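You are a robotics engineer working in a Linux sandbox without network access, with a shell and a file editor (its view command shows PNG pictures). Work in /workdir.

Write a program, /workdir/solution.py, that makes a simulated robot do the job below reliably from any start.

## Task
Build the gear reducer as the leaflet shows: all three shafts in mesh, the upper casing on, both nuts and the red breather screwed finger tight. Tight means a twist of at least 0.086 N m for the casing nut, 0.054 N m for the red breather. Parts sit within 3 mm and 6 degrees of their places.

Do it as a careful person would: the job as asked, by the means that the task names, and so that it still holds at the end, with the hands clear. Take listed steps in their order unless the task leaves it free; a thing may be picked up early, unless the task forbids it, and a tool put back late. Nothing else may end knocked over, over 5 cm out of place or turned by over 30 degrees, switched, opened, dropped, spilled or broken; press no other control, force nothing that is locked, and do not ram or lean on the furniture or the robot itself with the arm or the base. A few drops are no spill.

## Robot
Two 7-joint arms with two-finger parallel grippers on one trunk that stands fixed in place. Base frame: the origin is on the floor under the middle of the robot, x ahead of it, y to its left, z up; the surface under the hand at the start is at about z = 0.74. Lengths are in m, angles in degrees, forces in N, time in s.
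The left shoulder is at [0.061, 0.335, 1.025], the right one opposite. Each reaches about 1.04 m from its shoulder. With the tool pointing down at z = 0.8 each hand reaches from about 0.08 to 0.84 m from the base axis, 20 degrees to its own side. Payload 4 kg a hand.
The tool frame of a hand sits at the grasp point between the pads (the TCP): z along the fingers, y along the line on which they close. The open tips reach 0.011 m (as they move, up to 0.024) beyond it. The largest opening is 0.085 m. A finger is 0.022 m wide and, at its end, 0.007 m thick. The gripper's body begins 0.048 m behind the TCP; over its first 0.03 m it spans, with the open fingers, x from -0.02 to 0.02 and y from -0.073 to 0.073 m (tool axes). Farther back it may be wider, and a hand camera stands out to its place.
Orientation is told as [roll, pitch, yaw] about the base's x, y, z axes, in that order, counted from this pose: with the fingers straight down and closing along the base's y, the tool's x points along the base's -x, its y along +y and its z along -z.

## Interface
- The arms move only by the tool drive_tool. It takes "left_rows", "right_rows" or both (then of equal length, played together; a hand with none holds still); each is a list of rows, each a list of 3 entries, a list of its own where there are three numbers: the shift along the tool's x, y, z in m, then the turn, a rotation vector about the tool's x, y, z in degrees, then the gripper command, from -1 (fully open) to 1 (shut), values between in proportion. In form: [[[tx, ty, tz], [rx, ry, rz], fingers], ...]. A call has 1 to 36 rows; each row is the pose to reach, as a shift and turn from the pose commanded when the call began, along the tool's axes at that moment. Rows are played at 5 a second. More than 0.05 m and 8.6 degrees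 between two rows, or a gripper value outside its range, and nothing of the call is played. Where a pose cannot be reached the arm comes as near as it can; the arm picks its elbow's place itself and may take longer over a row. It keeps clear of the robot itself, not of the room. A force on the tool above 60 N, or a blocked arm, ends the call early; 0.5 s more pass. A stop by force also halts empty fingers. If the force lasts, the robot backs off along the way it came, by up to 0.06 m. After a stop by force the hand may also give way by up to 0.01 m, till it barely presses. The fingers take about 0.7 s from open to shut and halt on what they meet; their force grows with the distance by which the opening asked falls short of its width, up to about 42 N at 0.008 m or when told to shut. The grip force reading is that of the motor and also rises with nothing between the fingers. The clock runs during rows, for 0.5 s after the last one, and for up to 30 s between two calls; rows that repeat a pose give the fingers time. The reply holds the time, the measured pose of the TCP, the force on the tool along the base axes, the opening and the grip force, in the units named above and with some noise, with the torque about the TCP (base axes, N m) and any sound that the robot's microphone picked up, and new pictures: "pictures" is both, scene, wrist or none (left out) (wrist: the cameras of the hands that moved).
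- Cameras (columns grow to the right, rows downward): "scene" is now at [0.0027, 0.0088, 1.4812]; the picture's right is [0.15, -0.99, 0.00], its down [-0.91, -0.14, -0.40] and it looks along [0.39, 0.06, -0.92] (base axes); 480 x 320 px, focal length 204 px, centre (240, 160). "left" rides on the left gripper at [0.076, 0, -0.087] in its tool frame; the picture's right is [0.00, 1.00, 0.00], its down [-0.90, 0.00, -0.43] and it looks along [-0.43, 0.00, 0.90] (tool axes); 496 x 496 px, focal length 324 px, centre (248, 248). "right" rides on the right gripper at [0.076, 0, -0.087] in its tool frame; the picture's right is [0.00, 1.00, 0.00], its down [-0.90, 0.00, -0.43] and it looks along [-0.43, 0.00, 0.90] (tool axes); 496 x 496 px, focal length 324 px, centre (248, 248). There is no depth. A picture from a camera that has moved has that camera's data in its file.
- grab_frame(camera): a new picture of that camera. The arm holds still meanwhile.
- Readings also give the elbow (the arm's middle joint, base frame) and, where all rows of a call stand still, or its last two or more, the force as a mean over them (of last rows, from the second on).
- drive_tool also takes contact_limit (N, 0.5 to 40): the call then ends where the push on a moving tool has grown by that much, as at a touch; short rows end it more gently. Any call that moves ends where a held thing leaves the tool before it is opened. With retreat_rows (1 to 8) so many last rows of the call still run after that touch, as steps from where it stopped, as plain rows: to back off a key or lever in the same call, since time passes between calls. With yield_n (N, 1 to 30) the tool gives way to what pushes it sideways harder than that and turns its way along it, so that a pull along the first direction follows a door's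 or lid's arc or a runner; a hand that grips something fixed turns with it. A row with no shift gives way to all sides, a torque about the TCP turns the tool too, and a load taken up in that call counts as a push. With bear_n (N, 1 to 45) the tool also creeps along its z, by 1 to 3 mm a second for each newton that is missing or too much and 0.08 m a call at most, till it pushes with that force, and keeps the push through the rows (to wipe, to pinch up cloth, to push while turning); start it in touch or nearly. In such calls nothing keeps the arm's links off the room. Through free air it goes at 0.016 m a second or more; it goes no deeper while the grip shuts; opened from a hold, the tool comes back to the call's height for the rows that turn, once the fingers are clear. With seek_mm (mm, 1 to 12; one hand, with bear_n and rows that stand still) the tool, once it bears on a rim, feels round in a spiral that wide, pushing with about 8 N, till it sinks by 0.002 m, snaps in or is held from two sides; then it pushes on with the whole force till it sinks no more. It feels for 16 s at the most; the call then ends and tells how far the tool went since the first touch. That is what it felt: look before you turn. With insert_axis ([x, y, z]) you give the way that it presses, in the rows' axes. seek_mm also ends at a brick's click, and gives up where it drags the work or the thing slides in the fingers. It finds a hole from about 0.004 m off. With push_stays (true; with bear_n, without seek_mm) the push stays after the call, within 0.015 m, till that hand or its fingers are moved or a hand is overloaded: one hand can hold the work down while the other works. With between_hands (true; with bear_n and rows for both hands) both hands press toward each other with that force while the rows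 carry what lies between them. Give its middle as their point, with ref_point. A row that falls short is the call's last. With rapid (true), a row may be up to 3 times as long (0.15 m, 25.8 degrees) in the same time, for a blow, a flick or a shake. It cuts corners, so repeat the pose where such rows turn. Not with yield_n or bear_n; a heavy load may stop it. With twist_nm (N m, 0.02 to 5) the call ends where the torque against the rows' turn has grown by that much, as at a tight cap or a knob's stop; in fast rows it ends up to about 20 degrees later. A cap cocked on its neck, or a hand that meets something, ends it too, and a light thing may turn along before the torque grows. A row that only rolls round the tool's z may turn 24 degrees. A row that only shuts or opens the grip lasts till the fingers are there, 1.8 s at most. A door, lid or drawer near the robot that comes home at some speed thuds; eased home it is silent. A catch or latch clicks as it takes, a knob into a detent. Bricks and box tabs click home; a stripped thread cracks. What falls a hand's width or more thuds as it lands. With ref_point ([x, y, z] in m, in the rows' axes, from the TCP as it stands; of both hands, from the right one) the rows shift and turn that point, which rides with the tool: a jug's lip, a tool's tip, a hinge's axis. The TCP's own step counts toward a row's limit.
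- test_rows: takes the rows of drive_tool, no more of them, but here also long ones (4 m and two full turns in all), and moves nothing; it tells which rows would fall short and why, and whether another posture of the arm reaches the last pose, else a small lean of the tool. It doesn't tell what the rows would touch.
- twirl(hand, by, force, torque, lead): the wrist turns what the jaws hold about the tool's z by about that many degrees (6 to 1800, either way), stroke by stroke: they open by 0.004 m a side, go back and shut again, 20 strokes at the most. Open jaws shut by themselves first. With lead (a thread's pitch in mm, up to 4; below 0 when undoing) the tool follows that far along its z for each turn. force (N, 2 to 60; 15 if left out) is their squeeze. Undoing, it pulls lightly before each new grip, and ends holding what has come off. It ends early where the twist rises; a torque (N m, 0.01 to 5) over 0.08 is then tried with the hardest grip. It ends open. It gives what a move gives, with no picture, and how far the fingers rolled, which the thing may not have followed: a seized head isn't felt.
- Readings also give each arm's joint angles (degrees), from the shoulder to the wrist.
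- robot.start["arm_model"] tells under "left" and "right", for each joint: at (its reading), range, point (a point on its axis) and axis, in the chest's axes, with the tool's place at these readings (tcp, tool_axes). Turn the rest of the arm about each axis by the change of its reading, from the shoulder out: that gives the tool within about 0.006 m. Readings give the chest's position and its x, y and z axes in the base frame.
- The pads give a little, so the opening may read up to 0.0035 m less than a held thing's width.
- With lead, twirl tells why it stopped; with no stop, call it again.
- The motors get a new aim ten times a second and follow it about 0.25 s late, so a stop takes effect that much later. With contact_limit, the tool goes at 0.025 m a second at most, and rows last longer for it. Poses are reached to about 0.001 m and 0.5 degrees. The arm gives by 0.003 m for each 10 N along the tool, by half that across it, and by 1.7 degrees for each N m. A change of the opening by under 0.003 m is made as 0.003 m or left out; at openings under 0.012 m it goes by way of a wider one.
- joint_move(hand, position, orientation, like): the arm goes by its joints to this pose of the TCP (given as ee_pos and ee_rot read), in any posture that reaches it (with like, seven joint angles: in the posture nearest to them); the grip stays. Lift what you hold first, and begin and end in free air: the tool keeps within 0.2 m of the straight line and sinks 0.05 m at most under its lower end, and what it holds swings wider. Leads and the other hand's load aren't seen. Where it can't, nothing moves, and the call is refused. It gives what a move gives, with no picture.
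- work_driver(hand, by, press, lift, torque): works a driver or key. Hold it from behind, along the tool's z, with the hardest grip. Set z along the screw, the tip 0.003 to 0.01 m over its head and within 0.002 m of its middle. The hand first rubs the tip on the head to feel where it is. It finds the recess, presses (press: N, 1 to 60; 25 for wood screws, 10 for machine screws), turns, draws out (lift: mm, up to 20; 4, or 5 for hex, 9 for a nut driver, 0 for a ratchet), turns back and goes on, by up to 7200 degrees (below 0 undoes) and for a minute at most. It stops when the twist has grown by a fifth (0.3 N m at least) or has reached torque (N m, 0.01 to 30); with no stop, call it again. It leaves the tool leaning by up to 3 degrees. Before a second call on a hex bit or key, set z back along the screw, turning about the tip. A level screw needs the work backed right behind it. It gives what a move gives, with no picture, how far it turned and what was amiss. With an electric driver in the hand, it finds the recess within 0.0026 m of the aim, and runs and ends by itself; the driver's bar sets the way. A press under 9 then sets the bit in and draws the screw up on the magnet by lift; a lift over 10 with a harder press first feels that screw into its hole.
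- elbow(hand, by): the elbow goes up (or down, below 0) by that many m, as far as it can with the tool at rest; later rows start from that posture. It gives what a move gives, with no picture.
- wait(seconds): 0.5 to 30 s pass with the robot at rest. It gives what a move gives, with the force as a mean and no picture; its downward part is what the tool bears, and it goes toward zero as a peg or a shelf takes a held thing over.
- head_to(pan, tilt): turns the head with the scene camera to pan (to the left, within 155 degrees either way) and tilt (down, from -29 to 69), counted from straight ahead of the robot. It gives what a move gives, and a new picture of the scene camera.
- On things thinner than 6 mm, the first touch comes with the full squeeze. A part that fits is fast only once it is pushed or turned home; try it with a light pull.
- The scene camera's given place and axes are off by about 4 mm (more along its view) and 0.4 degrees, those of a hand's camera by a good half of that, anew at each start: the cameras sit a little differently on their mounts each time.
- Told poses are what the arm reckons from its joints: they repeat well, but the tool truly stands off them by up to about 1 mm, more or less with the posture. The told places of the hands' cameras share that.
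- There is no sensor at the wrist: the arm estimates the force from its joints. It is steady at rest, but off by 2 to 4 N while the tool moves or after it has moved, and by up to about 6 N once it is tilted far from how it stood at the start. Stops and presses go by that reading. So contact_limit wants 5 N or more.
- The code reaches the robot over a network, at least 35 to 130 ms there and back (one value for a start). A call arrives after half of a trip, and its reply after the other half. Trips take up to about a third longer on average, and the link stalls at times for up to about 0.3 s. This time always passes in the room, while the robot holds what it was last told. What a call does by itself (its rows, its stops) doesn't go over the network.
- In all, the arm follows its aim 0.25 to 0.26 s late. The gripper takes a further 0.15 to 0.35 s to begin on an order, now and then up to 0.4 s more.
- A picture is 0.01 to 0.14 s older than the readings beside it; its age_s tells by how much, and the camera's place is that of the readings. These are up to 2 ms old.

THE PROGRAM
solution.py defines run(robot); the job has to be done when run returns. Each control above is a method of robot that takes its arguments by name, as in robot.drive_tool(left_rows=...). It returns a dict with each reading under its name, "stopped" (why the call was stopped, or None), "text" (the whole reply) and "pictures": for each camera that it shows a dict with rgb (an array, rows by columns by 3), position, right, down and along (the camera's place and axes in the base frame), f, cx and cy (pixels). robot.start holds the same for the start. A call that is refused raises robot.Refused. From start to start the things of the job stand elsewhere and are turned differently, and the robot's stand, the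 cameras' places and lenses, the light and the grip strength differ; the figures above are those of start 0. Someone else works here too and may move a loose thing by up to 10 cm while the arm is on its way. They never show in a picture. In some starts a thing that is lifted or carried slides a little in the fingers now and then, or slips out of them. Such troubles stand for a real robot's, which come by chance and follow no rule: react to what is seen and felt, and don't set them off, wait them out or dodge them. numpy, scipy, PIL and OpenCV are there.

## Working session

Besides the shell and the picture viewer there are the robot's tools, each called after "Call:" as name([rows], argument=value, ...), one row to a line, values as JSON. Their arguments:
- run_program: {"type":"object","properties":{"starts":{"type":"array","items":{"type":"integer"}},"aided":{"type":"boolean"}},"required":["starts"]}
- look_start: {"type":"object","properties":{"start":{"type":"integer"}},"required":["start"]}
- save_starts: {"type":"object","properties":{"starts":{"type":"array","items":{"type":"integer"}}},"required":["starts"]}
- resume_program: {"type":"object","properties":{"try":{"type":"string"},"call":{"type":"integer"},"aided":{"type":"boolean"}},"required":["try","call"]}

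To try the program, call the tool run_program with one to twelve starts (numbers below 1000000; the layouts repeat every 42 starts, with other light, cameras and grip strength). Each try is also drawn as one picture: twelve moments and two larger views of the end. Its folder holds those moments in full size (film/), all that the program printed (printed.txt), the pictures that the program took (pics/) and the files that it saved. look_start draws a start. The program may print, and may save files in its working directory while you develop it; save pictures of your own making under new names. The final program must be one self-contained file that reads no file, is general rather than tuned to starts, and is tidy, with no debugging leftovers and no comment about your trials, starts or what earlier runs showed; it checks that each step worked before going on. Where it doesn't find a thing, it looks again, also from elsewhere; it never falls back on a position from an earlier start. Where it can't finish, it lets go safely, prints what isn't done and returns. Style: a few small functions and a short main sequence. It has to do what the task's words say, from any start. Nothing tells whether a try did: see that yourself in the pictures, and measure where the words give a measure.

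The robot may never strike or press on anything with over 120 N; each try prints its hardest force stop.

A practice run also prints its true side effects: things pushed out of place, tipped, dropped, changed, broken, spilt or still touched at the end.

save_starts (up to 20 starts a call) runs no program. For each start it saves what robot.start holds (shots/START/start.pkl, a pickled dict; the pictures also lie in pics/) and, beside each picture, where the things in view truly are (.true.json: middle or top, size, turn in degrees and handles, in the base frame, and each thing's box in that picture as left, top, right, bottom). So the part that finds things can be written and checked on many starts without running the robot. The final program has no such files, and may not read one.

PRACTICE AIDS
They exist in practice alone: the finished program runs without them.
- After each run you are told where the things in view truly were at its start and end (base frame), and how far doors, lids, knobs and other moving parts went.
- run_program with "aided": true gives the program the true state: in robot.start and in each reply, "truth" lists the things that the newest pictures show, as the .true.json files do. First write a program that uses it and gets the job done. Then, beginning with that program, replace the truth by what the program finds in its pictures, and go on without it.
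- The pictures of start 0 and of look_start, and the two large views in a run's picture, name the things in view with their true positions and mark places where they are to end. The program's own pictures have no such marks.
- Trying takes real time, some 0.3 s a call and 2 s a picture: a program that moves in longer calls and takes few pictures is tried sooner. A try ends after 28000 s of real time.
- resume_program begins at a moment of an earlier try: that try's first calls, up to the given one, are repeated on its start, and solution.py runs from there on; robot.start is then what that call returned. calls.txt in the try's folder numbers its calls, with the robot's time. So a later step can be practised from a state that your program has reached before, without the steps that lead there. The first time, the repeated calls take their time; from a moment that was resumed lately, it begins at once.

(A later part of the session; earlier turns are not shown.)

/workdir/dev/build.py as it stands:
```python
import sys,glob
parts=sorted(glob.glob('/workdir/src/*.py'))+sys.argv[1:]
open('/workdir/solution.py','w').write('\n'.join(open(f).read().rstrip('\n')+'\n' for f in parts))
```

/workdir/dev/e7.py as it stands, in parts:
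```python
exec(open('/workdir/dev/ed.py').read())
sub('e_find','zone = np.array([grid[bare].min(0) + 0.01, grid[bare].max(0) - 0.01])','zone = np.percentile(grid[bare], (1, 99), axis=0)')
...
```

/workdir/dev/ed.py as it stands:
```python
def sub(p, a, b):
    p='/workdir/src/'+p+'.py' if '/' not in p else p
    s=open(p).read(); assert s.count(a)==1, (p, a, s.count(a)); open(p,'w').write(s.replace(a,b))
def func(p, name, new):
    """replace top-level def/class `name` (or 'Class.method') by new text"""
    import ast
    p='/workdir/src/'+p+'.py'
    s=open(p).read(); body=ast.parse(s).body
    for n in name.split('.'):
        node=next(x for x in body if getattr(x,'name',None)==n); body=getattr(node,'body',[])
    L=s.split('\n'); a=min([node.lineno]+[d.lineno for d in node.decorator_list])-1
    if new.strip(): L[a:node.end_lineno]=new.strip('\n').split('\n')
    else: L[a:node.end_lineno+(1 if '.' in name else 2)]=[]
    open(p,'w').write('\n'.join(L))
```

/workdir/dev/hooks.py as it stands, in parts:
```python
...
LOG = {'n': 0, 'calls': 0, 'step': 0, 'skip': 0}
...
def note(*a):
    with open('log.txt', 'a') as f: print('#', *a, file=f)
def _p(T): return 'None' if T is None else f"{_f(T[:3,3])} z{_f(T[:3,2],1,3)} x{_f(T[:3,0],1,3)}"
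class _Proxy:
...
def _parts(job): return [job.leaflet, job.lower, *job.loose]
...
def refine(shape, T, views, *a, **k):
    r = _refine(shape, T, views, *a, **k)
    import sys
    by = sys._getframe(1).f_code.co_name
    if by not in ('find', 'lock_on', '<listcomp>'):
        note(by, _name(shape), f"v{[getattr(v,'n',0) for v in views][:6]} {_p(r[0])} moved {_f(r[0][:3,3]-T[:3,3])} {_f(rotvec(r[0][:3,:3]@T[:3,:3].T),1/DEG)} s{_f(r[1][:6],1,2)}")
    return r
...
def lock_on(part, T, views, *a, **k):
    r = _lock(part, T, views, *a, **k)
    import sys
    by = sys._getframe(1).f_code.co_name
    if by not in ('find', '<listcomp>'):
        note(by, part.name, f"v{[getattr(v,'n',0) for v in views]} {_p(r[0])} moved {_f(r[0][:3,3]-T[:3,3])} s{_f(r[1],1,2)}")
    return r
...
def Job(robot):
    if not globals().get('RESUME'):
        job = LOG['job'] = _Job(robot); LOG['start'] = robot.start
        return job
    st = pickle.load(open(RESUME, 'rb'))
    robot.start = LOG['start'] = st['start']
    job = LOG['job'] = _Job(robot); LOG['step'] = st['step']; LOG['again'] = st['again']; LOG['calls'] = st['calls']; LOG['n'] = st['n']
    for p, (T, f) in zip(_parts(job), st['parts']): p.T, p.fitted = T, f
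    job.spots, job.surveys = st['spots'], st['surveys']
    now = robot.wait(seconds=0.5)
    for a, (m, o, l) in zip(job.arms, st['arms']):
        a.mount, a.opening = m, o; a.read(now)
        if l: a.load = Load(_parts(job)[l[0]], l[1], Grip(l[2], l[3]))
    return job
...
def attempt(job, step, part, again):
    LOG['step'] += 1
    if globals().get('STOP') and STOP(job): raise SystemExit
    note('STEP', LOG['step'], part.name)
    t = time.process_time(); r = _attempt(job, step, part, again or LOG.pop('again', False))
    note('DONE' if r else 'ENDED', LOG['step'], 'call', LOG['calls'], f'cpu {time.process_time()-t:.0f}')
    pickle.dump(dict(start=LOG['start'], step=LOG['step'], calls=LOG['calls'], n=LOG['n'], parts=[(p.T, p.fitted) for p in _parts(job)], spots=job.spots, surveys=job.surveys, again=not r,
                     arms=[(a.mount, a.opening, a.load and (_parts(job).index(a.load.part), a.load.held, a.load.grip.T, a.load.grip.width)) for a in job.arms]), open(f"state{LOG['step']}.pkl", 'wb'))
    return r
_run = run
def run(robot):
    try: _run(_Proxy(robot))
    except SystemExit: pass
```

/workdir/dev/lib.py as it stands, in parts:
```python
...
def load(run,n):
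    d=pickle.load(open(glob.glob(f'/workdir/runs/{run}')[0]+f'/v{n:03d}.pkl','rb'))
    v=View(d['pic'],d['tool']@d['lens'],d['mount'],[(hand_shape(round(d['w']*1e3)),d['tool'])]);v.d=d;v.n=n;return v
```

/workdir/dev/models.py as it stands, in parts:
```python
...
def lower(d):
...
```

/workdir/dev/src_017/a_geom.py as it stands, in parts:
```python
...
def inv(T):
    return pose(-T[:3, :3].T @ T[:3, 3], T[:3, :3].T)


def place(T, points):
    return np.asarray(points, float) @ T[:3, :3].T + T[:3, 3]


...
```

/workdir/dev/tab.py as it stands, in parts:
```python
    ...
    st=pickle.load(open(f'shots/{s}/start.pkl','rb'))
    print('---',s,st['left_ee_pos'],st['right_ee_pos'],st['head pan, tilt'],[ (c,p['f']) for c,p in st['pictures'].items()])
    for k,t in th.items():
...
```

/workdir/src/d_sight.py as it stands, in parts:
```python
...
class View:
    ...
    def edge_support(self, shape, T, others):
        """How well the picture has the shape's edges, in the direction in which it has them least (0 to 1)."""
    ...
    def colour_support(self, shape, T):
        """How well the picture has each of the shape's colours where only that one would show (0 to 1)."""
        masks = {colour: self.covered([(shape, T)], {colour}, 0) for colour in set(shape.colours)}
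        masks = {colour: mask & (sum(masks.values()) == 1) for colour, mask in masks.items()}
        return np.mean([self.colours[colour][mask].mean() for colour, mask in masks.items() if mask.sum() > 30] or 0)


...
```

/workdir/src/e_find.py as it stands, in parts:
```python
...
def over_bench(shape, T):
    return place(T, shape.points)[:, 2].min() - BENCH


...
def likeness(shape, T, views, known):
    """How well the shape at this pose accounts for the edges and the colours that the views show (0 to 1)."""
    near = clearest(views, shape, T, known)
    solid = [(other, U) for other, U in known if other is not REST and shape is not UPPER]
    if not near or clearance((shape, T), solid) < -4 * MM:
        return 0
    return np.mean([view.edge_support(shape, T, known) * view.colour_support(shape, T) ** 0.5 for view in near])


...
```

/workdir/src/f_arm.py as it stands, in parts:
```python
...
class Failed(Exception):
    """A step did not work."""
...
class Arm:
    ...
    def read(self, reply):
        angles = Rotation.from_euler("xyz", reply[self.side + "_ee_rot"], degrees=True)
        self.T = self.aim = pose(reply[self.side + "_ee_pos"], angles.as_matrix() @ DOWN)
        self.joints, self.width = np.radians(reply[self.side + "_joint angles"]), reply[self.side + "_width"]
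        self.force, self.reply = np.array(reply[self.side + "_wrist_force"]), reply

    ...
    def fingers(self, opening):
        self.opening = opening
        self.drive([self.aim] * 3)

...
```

```bash
cd /workdir && python3 - <<'E'
exec(open('/workdir/dev/ed.py').read())
sub('e_find','''    return np.mean([view.edge_support(shape, T, known) * view.colour_support(shape, T) ** 0.5 for view in near])''',
'''    total = sum(view.edge_support(shape, T, known) * view.colour_support(shape, T) ** 0.5 for view in near)
    return total / max(len(near), 1.6)''')
sub('/workdir/dev/hooks.py',"if by not in ('find', 'lock_on', '<listcomp>'):","if by not in ('find', 'lock_on', 'best_of', '<listcomp>'):")
sub('/workdir/dev/hooks.py',"if by not in ('find', '<listcomp>'):","if by not in ('find', 'best_of', '<listcomp>'):")
sub('/workdir/dev/hooks.py',"for p, (T, f) in zip(_parts(job), st['parts']): p.T, p.fitted = T, f","for p, (T, f) in zip(_parts(job), st['parts']): p.T, p.fitted = T, f\n    for p, h in zip(_parts(job), st.get('handled', [])): p.handled = h\n    job.tried = st.get('tried', [])")
sub('/workdir/dev/hooks.py',"spots=job.spots,","spots=job.spots, handled=[p.handled for p in _parts(job)], tried=job.tried,")
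sub('/workdir/dev/hooks.py',"""def run(robot):
    try: _run(_Proxy(robot))
    except SystemExit: pass""","""def run(robot):
    try: _run(_Proxy(robot))
    except SystemExit: pass
    import resource; note('RSS', resource.getrusage(resource.RUSAGE_SELF).ru_maxrss // 1000)""")
E
cat > dev/drop.py <<'E'
_carry2, _dropped, _tries = carry, set(), {}
def _seed(): return int(abs(LOG['start']['left_ee_pos'][0] * 1e4 + LOG['start']['right_ee_pos'][1] * 1e7))
def carry(job, arm, target):
    part = arm.load.part
    order = [job.output, job.counter, job.pinion, job.upper, *job.nuts, job.breather]
    rng = np.random.default_rng(_seed() + order.index(part))
    if part not in _dropped and WANT(_seed(), order.index(part)) and np.all(abs(place(inv(job.lower.T), target[:3, 3]))[:2] < (0.13, 0.05)):
        _dropped.add(part); orig = arm.go
        def go(*targets, **speed):
            del arm.go
            k = rng.choice([k for k, T in enumerate(targets) if over_bench(part.shape, T @ arm.load.held) > 0.035])
            orig(*targets[:k + 1], **speed)
            note('DROP', part.name, _p(inv(job.lower.T) @ arm.T @ arm.load.held))
            arm.fingers(arm.width + 0.008); arm.fingers(0)
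            raise Failed('dropped on purpose')
        arm.go = go
    return _carry2(job, arm, target)
_attempt2 = attempt
def attempt(job, step, part, again):
    _tries[part] = _tries.get(part, 0) + 1
    if _tries[part] > 3:
        part.fitted = True; note('GIVEN UP', part.name); return not again
    return _attempt2(job, step, part, again)
WANT = lambda seed, k: k >= (0, 1, 3, 4)[seed % 4]
E
python3 dev/build.py dev/hooks.py dev/drop.py && python3 -c "import solution"
```

```text
(no output)
```

Call:
run_program(starts=[42,44,46,47,49,51], aided=true)

```text
start 42: the program ran to its end; ended at 1640 s after 574 calls; force stops 0; side effects: none; picture: runs/018_start42/film.png
truly, at the start (base frame, m): output shaft middle [0.351, -0.072, 0.762], turned 177.0 degrees; countershaft middle [0.598, 0.087, 0.772], turned -88.0 degrees; pinion shaft middle [0.477, 0.337, 0.782], turned -74.0 degrees; upper casing middle [0.476, -0.258, 0.764], turned -11.0 degrees; casing nut middle [0.507, -0.432, 0.745], turned 153.0 degrees; casing nut middle [0.344, -0.405, 0.745], turned -161.0 degrees; red breather middle [0.562, -0.348, 0.75], turned -137.0 degrees; plug block middle [0.445, -0.38, 0.746], turned -90.0 degrees; shaft rest middle [0.512, 0.265, 0.758], turned -74.0 degrees
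truly, at the end (base frame, m): upper casing middle [0.48, -0.058, 0.818], turned -90.0 degrees; plug block middle [0.445, -0.38, 0.746], turned -90.0 degrees
dropped on purpose
dropped on purpose
dropped on purpose
dropped on purpose
no way was found to take the red breather
the right arm: it fell short
The gear reducer is built.

start 44: the program ran to its end; ended at 1925 s after 711 calls; force stops 0; side effects: none; picture: runs/018_start44/film.png
truly, at the start (base frame, m): output shaft middle [0.277, 0.034, 0.762], turned 15.0 degrees; countershaft middle [0.634, 0.23, 0.772], turned 151.0 degrees; pinion shaft middle [0.324, 0.311, 0.782], turned -71.0 degrees; upper casing middle [0.515, -0.398, 0.764], turned -106.0 degrees; casing nut middle [0.565, -0.213, 0.745], turned 37.0 degrees; casing nut middle [0.431, -0.23, 0.745], turned -63.0 degrees; red breather middle [0.251, -0.083, 0.75], turned -177.0 degrees; shaft rest middle [0.362, 0.242, 0.758], turned -71.0 degrees; leaflet middle [0.748, -0.165, 0.873], turned -78.0 degrees; plug block middle [0.395, -0.38, 0.746], turned -90.0 degrees
truly, at the end (base frame, m): upper casing middle [0.43, -0.058, 0.818], turned -90.0 degrees; red breather middle [0.254, 0.046, 0.75], turned -99.0 degrees; plug block middle [0.395, -0.38, 0.746], turned -90.0 degrees
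dropped on purpose
dropped on purpose
dropped on purpose
dropped on purpose
dropped on purpose
dropped on purpose
the red breather is not where it was
the left arm: it fell short
The gear reducer is built.

start 46: the program ran to its end; ended at 2560 s after 983 calls; force stops 0; side effects: none; picture: runs/018_start46/film.png
truly, at the start (base frame, m): output shaft middle [0.279, -0.153, 0.762], turned 49.0 degrees; countershaft middle [0.601, 0.091, 0.772], turned 58.0 degrees; pinion shaft middle [0.399, 0.294, 0.782], turned -104.0 degrees; upper casing middle [0.549, -0.153, 0.764], turned 70.0 degrees; casing nut middle [0.334, -0.004, 0.745], turned 131.0 degrees; casing nut middle [0.404, -0.237, 0.745], turned 83.0 degrees; red breather middle [0.481, -0.378, 0.75], turned 78.0 degrees; shaft rest middle [0.393, 0.215, 0.758], turned -104.0 degrees; plug block middle [0.395, -0.38, 0.746], turned -90.0 degrees; leaflet middle [0.802, -0.168, 0.873], turned -82.0 degrees
truly, at the end (base frame, m): countershaft middle [0.501, 0.034, 0.77], turned -71.0 degrees; upper casing middle [0.43, -0.058, 0.818], turned -90.0 degrees; plug block middle [0.395, -0.38, 0.746], turned -90.0 degrees
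the left arm: stopped in row 12 (left hand): the held thing left the tool
the left arm: stopped in row 18 (left hand): the held thing left the tool
the countershaft has shifted in the fingers
the pinion shaft has shifted in the fingers
the countershaft is not in its seat
the countershaft is not in its seat
dropped on purpose
dropped on purpose
dropped on purpose
the right arm: stopped in row 11 (right hand): the held thing left the tool
The gear reducer is built.

start 47: the program ran to its end; ended at 1839 s after 832 calls; force stops 0; side effects: none; picture: runs/018_start47/film.png
truly, at the start (base frame, m): output shaft middle [0.368, 0.117, 0.762], turned 112.0 degrees; countershaft middle [0.391, -0.035, 0.772], turned -165.0 degrees; pinion shaft middle [0.663, 0.188, 0.782], turned -100.0 degrees; upper casing middle [0.673, -0.274, 0.764], turned 70.0 degrees; casing nut middle [0.338, -0.318, 0.745], turned -66.0 degrees; casing nut middle [0.378, -0.512, 0.745], turned 19.0 degrees; red breather middle [0.559, -0.307, 0.75], turned -135.0 degrees; plug block middle [0.495, -0.43, 0.746], turned -90.0 degrees; shaft rest middle [0.663, 0.109, 0.758], turned -100.0 degrees
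truly, at the end (base frame, m): output shaft middle [0.545, -0.145, 0.794], turned -90.0 degrees; countershaft middle [0.529, -0.1, 0.794], turned -90.0 degrees; pinion shaft middle [0.516, -0.055, 0.794], turned 83.0 degrees; upper casing middle [0.597, -0.088, 0.805], turned -109.0 degrees; casing nut middle [0.378, -0.512, 0.745], turned 19.0 degrees; plug block middle [0.492, -0.433, 0.746], turned -90.0 degrees
dropped on purpose
dropped on purpose
dropped on purpose
no way was found to take the upper casing
no way was found to take the upper casing
no way was found to take the casing nut
no way was found to take the casing nut
no way was found to take the casing nut
no way was found to take the casing nut
no way was found to take the casing nut
no way was found to take the casing nut
the red breather would not go down into its place
no way was found to take the red breather
the left arm: it fell short
The gear reducer is built.

start 49: the program ran to its end; ended at 3266 s after 1382 calls; force stops 0; side effects: gr input on the floor; picture: runs/018_start49/film.png
truly, at the start (base frame, m): output shaft middle [0.616, 0.028, 0.762], turned 102.0 degrees; countershaft middle [0.62, 0.153, 0.772], turned -61.0 degrees; pinion shaft middle [0.38, 0.437, 0.782], turned -90.0 degrees; upper casing middle [0.601, -0.238, 0.764], turned -111.0 degrees; casing nut middle [0.329, 0.067, 0.745], turned 159.0 degrees; casing nut middle [0.346, -0.076, 0.745], turned 161.0 degrees; red breather middle [0.361, -0.189, 0.75], turned -94.0 degrees; plug block middle [0.445, -0.28, 0.746], turned -90.0 degrees; shaft rest middle [0.393, 0.359, 0.758], turned -90.0 degrees
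truly, at the end (base frame, m): output shaft middle [0.496, 0.005, 0.794], turned -90.0 degrees; countershaft middle [0.481, 0.05, 0.794], turned 90.0 degrees; upper casing middle [0.581, -0.261, 0.764], turned 26.0 degrees; shaft rest middle [0.436, 0.286, 0.758], turned -98.0 degrees; plug block middle [0.443, -0.279, 0.746], turned -86.0 degrees
the lower casing was not found
the lower casing was not found
dropped on purpose
the countershaft is not where it was
dropped on purpose
the pinion shaft was not found
the fingers missed the pinion shaft
no way was found to take the upper casing
no way was found to take the upper casing
no way was found to take the upper casing
the casing nut is not where it was
the casing nut does not get tight
the casing nut is out of reach
the casing nut does not get tight
the casing nut does not get tight
the upper casing is not where it was
the left arm: it fell short
the red breather does not get tight
the red breather does not get tight
The gear reducer is built.

start 51: the program ran to its end; ended at 1447 s after 673 calls; force stops 0; side effects: none; picture: runs/018_start51/film.png
truly, at the start (base frame, m): output shaft middle [0.504, -0.035, 0.762], turned -171.0 degrees; countershaft middle [0.494, 0.132, 0.772], turned -96.0 degrees; pinion shaft middle [0.636, 0.256, 0.782], turned -110.0 degrees; upper casing middle [0.729, -0.436, 0.764], turned 67.0 degrees; casing nut middle [0.708, -0.235, 0.745], turned 26.0 degrees; casing nut middle [0.552, -0.293, 0.745], turned -43.0 degrees; red breather middle [0.581, -0.35, 0.75], turned -69.0 degrees; shaft rest middle [0.622, 0.178, 0.758], turned -110.0 degrees; plug block middle [0.545, -0.43, 0.746], turned -90.0 degrees
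truly, at the end (base frame, m): output shaft middle [0.594, -0.145, 0.794], turned -90.0 degrees; countershaft middle [0.58, -0.1, 0.794], turned -90.0 degrees; pinion shaft middle [0.566, -0.055, 0.794], turned -90.0 degrees; upper casing middle [0.774, -0.06, 0.764], turned -86.0 degrees; plug block middle [0.545, -0.431, 0.746], turned -90.0 degrees
dropped on purpose
solution.py:652: RuntimeWarning: Mean of empty slice.
  return max(tries, key=lambda result: result[1].mean())
  ret = ret.dtype.type(ret / rcount)
the upper casing is not where it was
the upper casing is not where it was
no way was found to take the casing nut
no way was found to take the casing nut
the right arm: it fell short
the right arm: it fell short
the right arm: it fell short
no way was found to take the casing nut
no way was found to take the red breather
no way was found to take the red breather
no way was found to take the red breather
The gear reducer is built.
```

```bash
cd /workdir; cat > dev/ev.sh <<'E'
#!/bin/bash
# dev/ev.sh RUN : events
awk '!/^#/{c=$1} /^# view/{if(!a)a=$3;b=$3;next} /^# (STEP|DROP|MISHAP|GIVEN|likeness|RSS|relay|seated|plan .* none|find )/{if(a)printf "   [v%s-%s]\n",a,b;a="";print c,$0}' runs/$1/log.txt | sed -E 's/ x\[[^]]*\]//; s/# //' | cut -c1-${2:-150} | awk '/STEP 2 /{p=1} p'
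E
chmod +x dev/ev.sh; for r in 42 44; do echo "=== $r"; dev/ev.sh 018_start$r | grep -v seated; done; grep RSS runs/018*/log.txt
```

```text
=== 42
66 STEP 2 output shaft
   [v31-37]
91 STEP 3 countershaft
   [v38-44]
113 STEP 4 pinion shaft
   [v45-51]
138 STEP 5 upper casing
   [v52-54]
150 DROP upper casing [109.9, -1.3, 49.4] z[-0.002, 0.0, 1.0]
152 MISHAP dropped on purpose
152 STEP 6 upper casing
   [v55-72]
194 likeness upper casing [0.0, 0.57]
194 find upper casing [489.4, -161.0, 784.4] z[0.073, -0.575, 0.815] [7.1s]
   [v73-79]
218 STEP 7 casing nut
   [v80-82]
232 DROP casing nut [99.7, -0.2, 55.2] z[0.0, -0.008, 1.0]
234 MISHAP dropped on purpose
234 STEP 8 casing nut
   [v83-107]
323 STEP 9 casing nut
   [v108-111]
341 DROP casing nut [66.9, 87.4, 24.5] z[0.003, -0.005, 1.0]
343 MISHAP dropped on purpose
343 STEP 10 casing nut
   [v112-129]
386 likeness casing nut [0.54, 0.0]
386 find casing nut [568.3, -124.5, 745.4] z[-0.058, 0.008, 0.998] [10.3s]
   [v130-135]
427 STEP 11 red breather
   [v136-145]
465 DROP red breather [14.2, -50.5, 65.6] z[-0.015, -0.004, 1.0]
467 MISHAP dropped on purpose
467 STEP 12 red breather
   [v146-163]
510 likeness red breather [0.0, 0.61]
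510 find red breather [430.6, -72.4, 758.1] z[-0.026, 0.003, 1.0] [14.2s]
   [v164-165]
515 plan red breather none
515 relay FAILED no way was found to take the red breather
515 MISHAP no way was found to take the red breather
515 STEP 13 red breather
   [v166-183]
563 MISHAP the right arm: it fell short
563 GIVEN UP red breather
574 RSS 424
=== 44
65 STEP 2 output shaft
   [v31-37]
88 STEP 3 countershaft
   [v38-41]
102 DROP countershaft [-6.8, -0.2, 70.4] z[-0.0, 1.0, 0.005]
104 MISHAP dropped on purpose
104 STEP 4 countershaft
   [v42-59]
147 likeness shaft rest [0.0]
147 find shaft rest None [1.3s]
147 likeness countershaft [0.0, 0.47]
147 find countershaft [429.4, -49.7, 794.9] z[1.0, 0.002, -0.0] [24.5s]
   [v60-77]
186 likeness shaft rest [0.0]
186 find shaft rest None [2.3s]
   [v78-79]
190 STEP 5 pinion shaft
   [v80-83]
204 DROP pinion shaft [-109.5, -16.9, 65.7] z[-0.052, 0.998, -0.018]
206 MISHAP dropped on purpose
206 STEP 6 pinion shaft
   [v84-101]
248 likeness shaft rest [0.52]
248 find shaft rest [394.5, 191.7, 738.2] z[-0.0, 0.0, 1.0] [1.8s]
248 likeness pinion shaft [0.46, 0.46]
248 find pinion shaft [399.8, 135.9, 762.4] z[-0.191, 0.97, 0.148] [16.5s]
   [v102-108]
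273 STEP 7 upper casing
   [v109-111]
287 DROP upper casing [0.6, 120.5, 20.5] z[0.008, 0.008, 1.0]
289 MISHAP dropped on purpose
289 STEP 8 upper casing
   [v112-129]
332 likeness upper casing [0.68, 0.68]
332 find upper casing [564.7, -57.1, 740.3] z[0.001, -0.0, 1.0] [7.8s]
   [v130-135]
352 STEP 9 casing nut
   [v136-138]
364 DROP casing nut [101.0, -0.1, 56.5] z[0.003, 0.004, 1.0]
366 MISHAP dropped on purpose
366 STEP 10 casing nut
   [v139-156]
408 likeness casing nut [0.32, 0.49]
408 find casing nut [429.8, -157.3, 829.3] z[-0.042, -0.011, -0.999] [11.0s]
   [v157-163]
449 STEP 11 casing nut
   [v164-166]
461 DROP casing nut [100.0, 0.1, 54.5] z[-0.003, -0.006, 1.0]
463 MISHAP dropped on purpose
463 STEP 12 casing nut
   [v167-184]
505 likeness casing nut [0.27, 0.53]
505 find casing nut [431.4, -156.7, 830.7] z[-0.001, -0.003, -1.0] [11.4s]
   [v185-191]
545 STEP 13 red breather
   [v192-202]
585 DROP red breather [13.9, -85.8, 26.6] z[-0.012, -0.011, 1.0]
587 MISHAP dropped on purpose
587 STEP 14 red breather
   [v203-220]
630 likeness red breather [0.5, 0.0]
630 find red breather [276.8, -15.2, 750.1] z[0.768, -0.639, 0.044] [16.0s]
   [v221-225]
640 MISHAP the red breather is not where it was
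640 STEP 15 red breather
   [v226-243]
681 likeness red breather [0.47, 0.0]
681 find red breather [247.6, 46.9, 750.0] z[0.991, -0.133, 0.029] [17.6s]
   [v244-249]
703 MISHAP the left arm: it fell short
703 GIVEN UP red breather
711 RSS 468
runs/018_start42/log.txt:# RSS 424
runs/018_start44/log.txt:# RSS 468
runs/018_start46/log.txt:# RSS 466
runs/018_start47/log.txt:# RSS 465
runs/018_start49/log.txt:# RSS 514
runs/018_start51/log.txt:# RSS 356
```

```bash
cd /workdir && for r in 46 47 51; do echo "=== $r"; dev/ev.sh 018_start$r 130 | grep -v seated | awk '/GIVEN/{g=1} !g'; done; echo === 49; grep -E '^# (find|likeness|MISHAP|STEP|DROP)' runs/018_start49/log.txt | sed -E 's/ x\[[^]]*\]//' | cut -c1-130 | head -70
```

```text
=== 46
66 STEP 2 output shaft
   [v31-37]
89 STEP 3 countershaft
   [v38-41]
104 MISHAP the left arm: stopped in row 12 (left hand): the held thing left the tool
104 STEP 4 countershaft
   [v42-59]
146 likeness shaft rest [0.0]
146 find shaft rest None [1.4s]
146 likeness countershaft [0.48, 0.0]
146 find countershaft [537.5, 11.1, 767.2] z[-0.026, 0.83, 0.557] [26.3s]
   [v60-77]
185 likeness shaft rest [0.0]
185 find shaft rest None [2.4s]
   [v78-81]
200 MISHAP the left arm: stopped in row 18 (left hand): the held thing left the tool
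200 STEP 5 countershaft
   [v82-99]
242 likeness shaft rest [0.0]
242 find shaft rest None [1.4s]
242 likeness countershaft [0.42, 0.43]
242 find countershaft [504.0, 35.0, 770.5] z[0.918, 0.275, 0.287] [27.9s]
   [v100-117]
280 likeness shaft rest [0.0]
280 find shaft rest None [2.3s]
   [v118-119]
285 plan countershaft none
   [v120-121]
293 relay FAILED the countershaft has shifted in the fingers
293 MISHAP the countershaft has shifted in the fingers
=== 47
66 STEP 2 output shaft
   [v31-37]
90 STEP 3 countershaft
   [v38-41]
105 DROP countershaft [-7.5, 0.1, 45.9] z[-0.018, 1.0, -0.006]
107 MISHAP dropped on purpose
107 STEP 4 countershaft
   [v42-59]
150 likeness shaft rest [0.0]
150 find shaft rest None [1.4s]
150 likeness countershaft [0.0, 0.51]
150 find countershaft [528.9, -100.3, 795.0] z[1.0, -0.005, -0.019] [25.1s]
   [v60-77]
188 likeness shaft rest [0.0]
188 find shaft rest None [2.3s]
   [v78-79]
192 STEP 5 pinion shaft
   [v80-83]
207 DROP pinion shaft [-133.5, 48.8, 56.5] z[0.059, 0.998, -0.006]
209 MISHAP dropped on purpose
209 STEP 6 pinion shaft
   [v84-101]
252 likeness shaft rest [0.55]
252 find shaft rest [634.2, -6.9, 740.8] z[0.001, -0.0, 1.0] [1.6s]
252 likeness pinion shaft [0.45, 0.45]
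252 find pinion shaft [547.4, 49.3, 756.4] z[0.42, -0.885, 0.2] [17.4s]
   [v102-108]
276 STEP 7 upper casing
   [v109-111]
291 DROP upper casing [19.7, 15.9, 49.3] z[0.006, 0.002, 1.0]
293 MISHAP dropped on purpose
293 STEP 8 upper casing
   [v112-129]
335 likeness upper casing [0.0, 0.54]
335 find upper casing [573.8, -83.3, 801.9] z[0.959, -0.245, 0.14] [7.5s]
335 likeness shaft rest [0.43]
335 find shaft rest [657.0, 1.7, 739.7] z[0.001, -0.0, 1.0] [1.3s]
   [v130-131]
339 plan upper casing none
339 relay FAILED no way was found to take the upper casing
339 MISHAP no way was found to take the upper casing
339 STEP 9 upper casing
   [v132-151]
383 plan upper casing none
383 relay FAILED no way was found to take the upper casing
383 MISHAP no way was found to take the upper casing
=== 51
66 STEP 2 output shaft
   [v31-37]
89 STEP 3 countershaft
   [v38-44]
115 STEP 4 pinion shaft
   [v45-51]
138 STEP 5 upper casing
   [v52-54]
153 DROP upper casing [0.1, 35.2, 47.9] z[-0.004, -0.002, 1.0]
155 MISHAP dropped on purpose
155 STEP 6 upper casing
   [v55-72]
197 likeness upper casing [0.65, 0.65]
197 find upper casing [774.4, -59.8, 739.3] z[0.005, 0.004, 1.0] [6.2s]
197 MISHAP the upper casing is not where it was
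197 STEP 7 upper casing
   [v73-90]
238 MISHAP the upper casing is not where it was
=== 49
# STEP 1 lower casing
# find_leaflet [886.2, 179.2, 740.0] z[0.0, 0.0, 1.0] [0.3s]
# likeness lower casing [0.0]
# find lower casing None [4.2s]
# MISHAP the lower casing was not found
# STEP 2 lower casing
# find_leaflet [883.6, 179.2, 740.0] z[0.0, 0.0, 1.0] [0.3s]
# likeness lower casing [0.0]
# find lower casing None [4.1s]
# MISHAP the lower casing was not found
# STEP 3 lower casing
# find_leaflet [883.6, 179.2, 740.0] z[0.0, 0.0, 1.0] [0.4s]
# likeness lower casing [0.4]
# find lower casing [478.7, 44.0, 789.6] z[-0.001, -0.003, 1.0] [3.5s]
# likeness upper casing [0.63]
# find upper casing [600.9, -238.4, 740.7] z[-0.001, 0.001, 1.0] [1.8s]
# likeness shaft rest [0.51]
# find shaft rest [393.4, 359.1, 740.5] z[0.001, -0.001, 1.0] [1.5s]
# likeness plug block [0.75]
# find plug block [444.8, -280.4, 752.0] z[-0.0, -0.0, 1.0] [2.4s]
# likeness output shaft [0.42]
# find output shaft [629.4, 30.4, 768.9] z[0.885, 0.186, 0.426] [8.6s]
# likeness pinion shaft [0.42]
# find pinion shaft [393.9, 437.2, 782.5] z[1.0, 0.0, 0.019] [6.0s]
# likeness countershaft [0.42]
# find countershaft [619.8, 152.5, 772.8] z[0.874, 0.486, 0.002] [10.7s]
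# likeness red breather [0.45]
# find red breather [367.2, -189.9, 750.4] z[-0.997, 0.073, 0.012] [8.9s]
# likeness casing nut [0.54]
# find casing nut [346.5, -76.1, 744.7] z[-0.011, 0.005, 1.0] [4.9s]
# likeness casing nut [0.57]
# find casing nut [329.8, 66.9, 744.8] z[-0.031, 0.029, 0.999] [5.1s]
# STEP 4 output shaft
# STEP 5 countershaft
# DROP countershaft [-7.6, 40.4, 50.6] z[0.006, 1.0, 0.002]
# MISHAP dropped on purpose
# STEP 6 countershaft
# likeness countershaft [0.22, 0.0]
# find countershaft [768.7, 41.1, 771.2] z[-0.457, 0.881, -0.123] [23.7s]
# MISHAP the countershaft is not where it was
# STEP 7 countershaft
# likeness shaft rest [0.0]
# find shaft rest None [1.8s]
# likeness countershaft [0.37, 0.0]
# find countershaft [765.6, 43.3, 766.7] z[0.229, -0.802, 0.552] [25.4s]
# likeness shaft rest [0.0]
# find shaft rest None [2.3s]
# STEP 8 pinion shaft
# DROP pinion shaft [-52.6, -0.7, 44.8] z[-0.001, 1.0, -0.0]
# MISHAP dropped on purpose
# STEP 9 pinion shaft
# likeness shaft rest [0.55]
# find shaft rest [435.9, 284.1, 738.4] z[0.0, -0.0, 1.0] [1.5s]
# likeness pinion shaft [0.0, 0.0]
# find pinion shaft None [15.5s]
# likeness pinion shaft [0.0, 0.0]
# find pinion shaft None [18.3s]
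# MISHAP the pinion shaft was not found
# STEP 10 pinion shaft
# likeness pinion shaft [0.0, 0.0]
# find pinion shaft None [14.2s]
# likeness pinion shaft [0.0, 0.22]
# find pinion shaft [478.1, 20.0, 825.8] z[0.984, -0.04, -0.173] [18.0s]
# MISHAP the fingers missed the pinion shaft
# STEP 11 upper casing
# MISHAP no way was found to take the upper casing
# STEP 12 upper casing
# MISHAP no way was found to take the upper casing
# STEP 13 upper casing
# MISHAP no way was found to take the upper casing
```

```bash
cd /workdir && grep -h -B2 -A2 ' elbow ' runs/018*/log.txt | grep -v '^#' | sed -E 's/ M\[[^]]*\]//; s/ F\[[^]]*\]//' | cut -c1-330 | head -120
```

```text
118 292.6 l D 22 p[490.9 340.5 856.4] r[0.1 -1.0 -111.9] w85.1 g0.0 q[13.0 31.0 22.0 106.0 -17.0 47.0 -50.0]   
119 294.6 l D 7 p[490.8 340.4 852.5] r[-0.7 0.0 -74.3] w85.1 g0.0 q[21.0 33.0 33.0 106.0 -23.0 48.0 -82.0]   
120 295.6 l elbow hand=left by=0.2 p[490.8 340.4 852.5] r[-0.7 0.0 -74.3] w85.1 g0.0 q[17.0 32.0 28.0 106.0 -20.0 47.0 -85.0]   
121 296.4 l D 1 pictures=wrist p[490.8 340.4 852.6] r[-0.6 0.0 -74.3] w85.1 g0.0 q[18.0 32.0 28.0 106.0 -20.0 47.0 -85.0]   
--
199 471.5 r D 22 p[490.8 -211.7 859.4] r[-29.2 -17.4 151.3] w85.1 g0.0 q[14.0 38.0 32.0 109.0 -60.0 65.0 20.0]   
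200 473.4 r elbow hand=right by=0.2 p[491.0 -211.9 859.7] r[-29.2 -17.4 151.3] w85.1 g0.0 q[-4.0 35.0 5.0 108.0 -48.0 53.0 10.0]   
201 474.2 r D 1 pictures=wrist p[490.9 -211.7 859.5] r[-29.2 -17.4 151.3] w85.1 g0.1 q[-4.0 35.0 5.0 108.0 -48.0 53.0 10.0]   
--
221 523.2 r D 21 p[344.3 -402.9 822.8] r[-0.9 -1.9 114.6] w84.7 g0.1 q[5.0 23.0 28.0 133.0 -26.0 30.0 -21.0]   
222 526.6 r D 14 p[344.9 -404.3 813.7] r[0.1 -0.1 21.4] w84.7 g0.0 q[25.0 32.0 55.0 134.0 -47.0 36.0 -92.0]   
223 528.4 r elbow hand=right by=0.2 p[344.8 -404.4 813.7] r[0.1 -0.1 21.5] w84.7 g0.0 q[5.0 25.0 26.0 134.0 -25.0 26.0 -117.0]   
224 529.2 r D 1 pictures=wrist p[344.6 -404.3 813.6] r[0.1 -0.1 21.5] w84.7 g0.0 q[5.0 25.0 26.0 134.0 -25.0 26.0 -117.0]   
--
283 654.2 r D 14 p[480.2 -158.6 895.6] r[-0.3 0.1 -9.5] w84.7 g0.1 q[-4.0 35.0 -40.0 97.0 26.0 58.0 125.0]   
284 655.7 r elbow hand=right by=0.2 p[480.1 -158.5 895.8] r[-0.2 0.1 -9.5] w84.7 g0.0 q[9.0 30.0 -20.0 97.0 12.0 54.0 137.0]   
285 656.5 r D 1 pictures=wrist p[480.1 -158.6 895.8] r[-0.2 0.1 -9.5] w84.7 g0.0 q[9.0 30.0 -20.0 97.0 12.0 54.0 137.0]   
--
330 924.6 r D 21 p[506.7 -430.9 821.4] r[-0.8 -1.8 117.5] w85.1 g0.1 q[-2.0 37.0 18.0 102.0 -18.0 45.0 -32.0]   
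331 927.8 r D 13 p[506.6 -431.8 811.7] r[-0.2 0.1 33.8] w85.1 g0.0 q[14.0 42.0 41.0 104.0 -36.0 48.0 -101.0]   
332 929.4 r elbow hand=right by=0.2 p[506.9 -432.0 811.8] r[-0.2 0.1 33.8] w85.1 g0.2 q[-1.0 38.0 18.0 103.0 -16.0 42.0 -119.0]   
333 930.2 r D 1 pictures=wrist p[506.8 -431.8 811.8] r[-0.2 0.1 33.8] w85.1 g0.1 q[-1.0 38.0 18.0 103.0 -16.0 42.0 -119.0]   
--
454 1374.6 r D 22 p[445.7 -378.8 831.5] r[-0.5 -1.5 110.0] w85.1 g0.2 q[6.0 30.0 20.0 115.0 -18.0 39.0 -44.0]   
455 1377.6 r D 12 p[445.5 -379.9 823.6] r[-0.1 -0.4 34.1] w84.7 g0.1 q[22.0 34.0 41.0 117.0 -35.0 42.0 -104.0]   
456 1379.0 r elbow hand=right by=0.2 p[445.6 -379.8 823.7] r[-0.1 -0.4 34.1] w84.7 g0.1 q[10.0 31.0 24.0 116.0 -21.0 37.0 -118.0]   
457 1379.8 r D 1 pictures=wrist p[445.6 -379.8 823.7] r[0.0 -0.4 34.1] w85.1 g0.1 q[10.0 31.0 24.0 116.0 -21.0 37.0 -118.0]   
--
557 1603.8 r D 21 p[436.7 -180.5 875.8] r[31.4 3.7 -89.2] w84.7 g0.0 q[66.0 21.0 44.0 140.0 -146.0 6.0 -152.0]   
558 1605.6 r D 14 p[414.3 -132.8 866.6] r[24.8 22.1 -125.2] w85.1 g0.0 q[82.0 26.0 49.0 139.0 -174.0 4.0 -176.0]   right hand out of reach approached as far as the arm can: row 6 (row 6: joint 5 7 at its end (1 is at the shoulder); short by 0.008 m and 5.0 degrees)
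559 1606.5 r elbow hand=right by=0.2 p[414.3 -133.0 866.5] r[24.9 22.0 -125.1] w85.1 g0.1 q[82.0 26.0 49.0 139.0 -174.0 4.0 -176.0]   
560 1607.5 r D 10 p[413.6 -132.1 865.9] r[24.7 22.3 -125.1] w85.1 g0.1 q[82.0 26.0 49.0 139.0 -174.0 4.0 -176.0]   right hand out of reach approached as far as the arm can: row 2 (row 2: joint 5 7 at its end (1 is at the shoulder); short by 0.008 m and 5.0 degrees)
561 1608.3 r elbow hand=right by=0.2 p[413.5 -132.1 865.8] r[24.8 22.3 -125.0] w85.1 g0.0 q[82.0 26.0 49.0 139.0 -174.0 4.0 -176.0]   
562 1609.5 r D 11 p[413.9 -133.4 866.0] r[24.7 22.3 -124.9] w85.1 g0.1 q[81.0 26.0 49.0 139.0 -174.0 5.0 -176.0]   right hand out of reach approached as far as the arm can: row 3 (row 3: joint 5 7 at its end (1 is at the shoulder); short by 0.008 m and 5.0 degrees)
563 1610.4 r elbow hand=right by=0.2 p[413.9 -133.3 866.0] r[24.7 22.3 -124.9] w85.1 g0.1 q[81.0 26.0 49.0 139.0 -174.0 5.0 -176.0]   
--
566 1621.5 r D 21 p[372.7 -505.3 952.9] r[-1.0 7.7 175.1] w85.1 g0.0 q[-86.0 57.0 -106.0 115.0 -122.0 -82.0 142.0]   
567 1623.4 r D 15 p[357.4 -552.7 964.8] r[2.3 3.8 -143.8] w84.7 g0.1 q[-77.0 80.0 -128.0 109.0 -112.0 -117.0 175.0]   right hand out of reach approached as far as the arm can: row 6 (row 6: joint 6 7 at its end (1 is at the shoulder); short by 0.004 m and 3.0 degrees)
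568 1624.3 r elbow hand=right by=0.2 p[357.4 -552.5 965.0] r[2.4 3.7 -143.9] w84.7 g0.0 q[-77.0 79.0 -128.0 109.0 -112.0 -117.0 175.0]   
569 1625.1 r D 10 p[357.4 -552.5 965.0] r[2.4 3.7 -143.9] w84.7 g0.1 q[-77.0 79.0 -128.0 109.0 -112.0 -117.0 175.0]   right hand out of reach approached as far as the arm can: row 1 (row 1: joint 6 7 at its end (1 is at the shoulder); short by 0.005 m and 3.0 degrees)
570 1626.0 r elbow hand=right by=0.2 p[357.4 -552.5 965.0] r[2.4 3.7 -143.9] w84.7 g0.1 q[-77.0 79.0 -128.0 109.0 -112.0 -117.0 175.0]   
571 1627.0 r D 11 p[357.5 -551.4 964.8] r[2.4 3.7 -143.3] w85.1 g0.0 q[-77.0 79.0 -128.0 109.0 -112.0 -117.0 176.0]   right hand out of reach approached as far as the arm can: row 2 (row 2: joint 6 7 at its end (1 is at the shoulder); short by 0.005 m and 3.0 degrees)
572 1627.8 r elbow hand=right by=0.2 p[357.5 -551.4 964.8] r[2.4 3.7 -143.4] w85.1 g0.1 q[-77.0 79.0 -128.0 109.0 -112.0 -117.0 176.0]   
573 1638.6 r joint_move hand=right p[350.2 -620.3 980.2] r[0.3 0.0 -90.3] w85.1 g0.1 q[-37.0 17.0 10.0 99.0 -4.0 64.0 139.0]   
574 1639.7 l wait seconds=0.5 p[350.2 619.6 980.4] r[0.1 -0.2 89.9] w85.1 g0.0 q[-68.0 20.0 -31.0 97.0 12.0 65.0 124.0]   
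--
277 663.5 r D 22 p[514.9 -396.0 828.8] r[-0.4 -0.7 111.8] w85.3 g0.0 q[11.0 38.0 31.0 102.0 -26.0 47.0 -36.0]   
278 665.4 r D 7 p[515.2 -396.6 827.0] r[-0.3 0.0 74.5] w85.3 g0.0 q[18.0 40.0 41.0 103.0 -34.0 50.0 -67.0]   
279 667.4 r elbow hand=right by=0.2 p[515.5 -396.8 826.8] r[-0.3 0.0 74.5] w85.3 g0.1 q[-4.0 36.0 7.0 102.0 -6.0 43.0 -91.0]   
280 668.1 r D 1 pictures=wrist p[515.2 -396.7 826.6] r[-0.2 0.0 74.5] w85.3 g0.0 q[-4.0 36.0 7.0 102.0 -6.0 43.0 -91.0]   
--
355 828.0 r D 13 p[565.2 -212.9 811.4] r[-0.1 0.0 -21.7] w85.3 g0.0 q[-10.0 51.0 -42.0 88.0 38.0 56.0 115.0]   
356 829.8 r elbow hand=right by=0.2 p[565.3 -212.6 811.4] r[0.0 0.0 -21.7] w85.3 g0.1 q[6.0 44.0 -11.0 89.0 10.0 48.0 137.0]   
357 830.6 r D 1 pictures=wrist p[565.3 -212.6 811.3] r[-0.1 0.0 -21.7] w85.3 g0.0 q[6.0 44.0 -11.0 89.0 11.0 48.0 137.0]   
--
574 1604.9 r D 21 p[395.8 -378.3 831.7] r[-0.8 -2.0 116.0] w85.3 g0.1 q[13.0 26.0 31.0 124.0 -26.0 36.0 -27.0]   
575 1608.0 r D 13 p[395.7 -379.7 823.2] r[-0.2 -0.1 31.3] w85.3 g0.0 q[30.0 34.0 54.0 126.0 -43.0 41.0 -95.0]   
576 1609.6 r elbow hand=right by=0.2 p[395.6 -379.4 823.3] r[-0.2 -0.2 31.3] w85.3 g0.0 q[15.0 27.0 31.0 125.0 -26.0 33.0 -114.0]   
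577 1610.4 r D 1 pictures=wrist p[395.5 -379.4 823.3] r[-0.2 -0.2 31.3] w85.3 g0.0 q[15.0 27.0 31.0 125.0 -26.0 33.0 -114.0]   
--
691 1880.4 l D 22 p[299.6 39.5 805.1] r[0.0 36.7 -8.0] w84.9 g0.0 q[20.0 55.0 -30.0 88.0 4.0 72.0 141.0]   
692 1881.6 l elbow hand=left by=0.2 p[299.6 39.5 805.2] r[0.1 36.7 -8.0] w84.9 g0.0 q[27.0 52.0 -17.0 89.0 -6.0 72.0 150.0]   
693 1882.4 l D 1 pictures=wrist p[299.6 39.5 805.2] r[0.1 36.7 -8.0] w84.9 g0.0 q[27.0 52.0 -17.0 89.0 -6.0 72.0 150.0]   
--
700 1897.7 l D 26 p[369.0 -339.8 809.0] r[-1.3 -45.4 -14.5] w20.1 g33.6 q[95.0 64.0 31.0 68.0 24.0 35.0 92.0]   left hand out of reach approached as far as the arm can: row 23 (row 23: the arm would meet the robot's body; short by 0.016 m and 3.0 degrees)
701 1899.3 l elbow hand=left by=0.2 p[369.5 -339.7 809.3] r[-1.4 -45.3 -14.4] w20.1 g33.5 q[88.0 62.0 16.0 67.0 44.0 40.0 80.0]   
702 1900.3 l D 5 p[369.1 -343.6 807.9] r[-1.1 -45.9 -15.1] w20.1 g33.8 q[88.0 63.0 16.0 67.0 45.0 40.0 80.0]   left hand out of reach approached as far as the arm can: row 2 (row 2: the arm would meet the other arm; short by 0.012 m and 3.0 degrees)
703 1901.5 l D 6 p[369.6 -343.0 808.7] r[-0.7 -45.9 -15.1] w20.1 g33.9 q[88.0 63.0 16.0 66.0 45.0 41.0 80.0]   left hand out of reach approached as far as the arm can: row 3 (row 3: the arm would meet the other arm; short by 0.013 m and 3.0 degrees)
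--
95 240.8 l D 23 p[602.1 91.1 842.5] r[-0.3 0.1 -121.8] w85.1 g0.1 q[46.0 55.0 48.0 71.0 -40.0 71.0 -56.0]   
96 242.5 l elbow hand=left by=0.2 p[602.4 91.2 842.9] r[-0.3 0.1 -121.8] w85.1 g0.1 q[34.0 50.0 21.0 70.0 -18.0 64.0 -70.0]   
97 243.2 l D 1 pictures=wrist p[602.1 91.2 842.6] r[-0.3 0.1 -121.8] w85.1 g0.0 q[34.0 50.0 21.0 70.0 -18.0 64.0 -70.0]   
--
191 459.9 l D 20 p[521.3 -27.3 822.4] r[-35.2 12.4 173.3] w84.8 g0.0 q[71.0 69.0 48.0 56.0 -10.0 80.0 -37.0]   
192 461.6 l elbow hand=left by=0.2 p[520.7 -26.9 822.5] r[-35.1 12.4 173.3] w84.8 g0.1 q[62.0 64.0 21.0 55.0 14.0 80.0 -51.0]   
193 462.4 l D 1 pictures=wrist p[520.7 -26.9 822.4] r[-35.1 12.4 173.2] w84.8 g0.0 q[62.0 64.0 21.0 55.0 14.0 80.0 -51.0]   
--
551 1216.8 r D 21 p[550.7 -153.2 828.6] r[-0.6 -1.0 115.9] w85.1 g0.0 q[46.0 48.0 46.0 90.0 -40.0 59.0 -52.0]   
552 1218.9 r D 8 p[550.0 -153.7 826.4] r[0.2 -0.1 70.1] w85.1 g0.0 q[51.0 53.0 57.0 90.0 -48.0 65.0 -92.0]   
553 1220.9 r elbow hand=right by=0.2 p[550.3 -153.5 826.7] r[0.1 -0.1 70.1] w85.1 g0.1 q[33.0 43.0 22.0 89.0 -19.0 52.0 -114.0]   
554 1221.6 r D 1 pictures=wrist p[550.0 -153.7 826.5] r[0.2 -0.1 70.1] w85.1 g0.1 q[33.0 43.0 22.0 89.0 -19.0 52.0 -114.0]   
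--
575 1278.5 l D 25 p[398.5 -169.4 877.5] r[0.1 -0.1 -109.9] w85.1 g0.0 q[70.0 50.0 31.0 65.0 -25.0 71.0 -110.0]   
576 1280.0 l D 5 p[404.0 -236.7 811.8] r[0.1 0.0 -97.0] w85.1 g0.0 q[70.0 63.0 33.0 50.0 -30.0 74.0 -127.0]   
577 1281.5 l elbow hand=left by=0.2 p[403.7 -236.6 812.1] r[0.1 0.0 -97.0] w85.1 g0.1 q[64.0 61.0 14.0 50.0 -12.0 70.0 -136.0]   
578 1282.3 l D 1 pictures=wrist p[403.7 -236.4 811.7] r[0.1 0.0 -97.0] w85.1 g0.0 q[64.0 61.0 14.0 50.0 -12.0 70.0 -136.0]   
--
634 1399.5 r D 10 p[430.3 -158.4 895.7] r[0.0 0.3 -42.8] w85.1 g0.0 q[-6.0 31.0 -44.0 106.0 26.0 54.0 88.0]   
635 1401.0 r elbow hand=right by=0.2 p[430.4 -158.3 895.9] r[0.0 0.2 -42.8] w85.1 g0.0 q[7.0 26.0 -24.0 106.0 13.0 51.0 100.0]   
636 1401.7 r D 1 pictures=wrist p[430.4 -158.3 895.8] r[0.0 0.3 -42.8] w85.1 g0.1 q[7.0 26.0 -24.0 106.0 13.0 51.0 100.0]   
--
733 1759.0 l D 21 p[349.3 620.6 978.8] r[0.2 0.1 90.1] w84.8 g0.1 q[-30.0 18.0 20.0 99.0 -6.0 65.0 142.0]   
734 1764.7 r D 25 p[339.0 70.6 811.8] r[0.2 0.1 5.8] w85.1 g0.0 q[33.0 46.0 -36.0 95.0 34.0 50.0 103.0]   
735 1766.5 r elbow hand=right by=0.2 p[339.0 70.7 811.9] r[0.2 0.1 5.8] w85.1 g0.1 q[49.0 40.0 -9.0 96.0 8.0 44.0 124.0]   
736 1767.2 r D 1 pictures=wrist p[339.0 70.7 811.8] r[0.2 0.1 5.8] w85.1 g0.0 q[49.0 40.0 -9.0 96.0 8.0 44.0 124.0]   
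--
799 2052.7 r D 22 p[394.8 -379.0 830.5] r[-0.7 -1.5 110.6] w85.1 g0.1 q[11.0 26.0 28.0 125.0 -24.0 35.0 -35.0]   
800 2055.4 r D 11 p[394.4 -381.1 823.2] r[0.0 0.0 42.6] w85.1 g0.1 q[26.0 31.0 47.0 126.0 -38.0 38.0 -89.0]   
801 2056.8 r elbow hand=right by=0.2 p[394.5 -381.2 823.3] r[0.0 0.0 42.6] w85.1 g0.1 q[14.0 27.0 30.0 125.0 -24.0 33.0 -103.0]   
802 2057.6 r D 1 pictures=wrist p[394.5 -381.1 823.3] r[0.0 0.0 42.6] w85.1 g0.1 q[14.0 27.0 30.0 125.0 -24.0 33.0 -103.0]   
--
864 2196.6 r D 10 p[335.3 -226.7 804.8] r[-0.1 -37.0 -102.3] w85.1 g0.0 q[64.0 46.0 34.0 112.0 1.0 55.0 43.0]   
865 2197.9 r elbow hand=right by=0.2 p[335.4 -225.8 804.9] r[-0.1 -36.9 -102.3] w85.1 g0.0 q[54.0 44.0 18.0 111.0 13.0 57.0 30.0]   
866 2198.7 r D 1 pictures=wrist p[335.4 -225.8 804.9] r[-0.1 -36.9 -102.2] w85.1 g0.2 q[54.0 44.0 18.0 111.0 13.0 57.0 30.0]   
--
926 2330.4 r D 25 p[341.1 -444.4 850.2] r[-5.7 -43.0 119.7] w85.1 g0.1 q[-15.0 50.0 42.0 102.0 -37.0 90.0 14.0]   
927 2331.8 r D 4 p[341.7 -447.3 798.4] r[-0.1 -45.0 111.5] w85.1 g0.2 q[-16.0 58.0 41.0 100.0 -41.0 88.0 12.0]   
928 2333.4 r elbow hand=right by=0.2 p[341.6 -446.4 798.5] r[-0.1 -45.0 111.6] w85.1 g0.0 q[-30.0 52.0 18.0 100.0 -30.0 78.0 -2.0]   
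929 2334.2 r D 1 pictures=wrist p[341.6 -446.2 798.5] r[-0.1 -45.0 111.6] w85.1 g0.0 q[-30.0 52.0 18.0 100.0 -30.0 78.0 -2.0]   
--
71 179.6 l D 11 p[360.6 95.2 830.9] r[-25.3 -13.5 118.0] w85.2 g0.0 q[83.0 39.0 36.0 113.0 8.0 43.0 6.0]   
72 181.1 l elbow hand=left by=0.2 p[360.8 95.2 830.6] r[-25.3 -13.5 118.1] w85.2 g0.1 q[72.0 36.0 19.0 112.0 22.0 45.0 -8.0]   
73 182.0 l D 1 pictures=wrist p[360.7 95.2 830.7] r[-25.3 -13.5 118.1] w85.2 g0.1 q[72.0 36.0 19.0 112.0 22.0 45.0 -8.0]   
--
258 633.6 l D 13 p[541.9 62.6 826.7] r[-11.1 -0.1 24.9] w85.2 g0.1 q[4.0 46.0 -36.0 91.0 28.0 42.0 107.0]   
259 635.8 l elbow hand=left by=0.2 p[542.4 62.7 827.2] r[-11.1 -0.1 24.9] w85.2 g0.0 q[22.0 41.0 -5.0 92.0 -6.0 39.0 134.0]   
260 636.6 l D 1 pictures=wrist p[542.3 62.8 826.9] r[-11.1 -0.1 25.0] w85.2 g0.0 q[22.0 41.0 -5.0 92.0 -6.0 39.0 134.0]   
--
280 689.0 r D 21 p[672.2 -273.6 828.5] r[-0.6 -1.1 115.8] w84.8 g0.0 q[18.0 55.0 31.0 65.0 -28.0 67.0 -52.0]   
281 691.3 r D 8 p[672.9 -273.7 827.3] r[0.4 0.0 70.0] w84.8 g0.1 q[23.0 57.0 40.0 65.0 -35.0 70.0 -94.0]   
```

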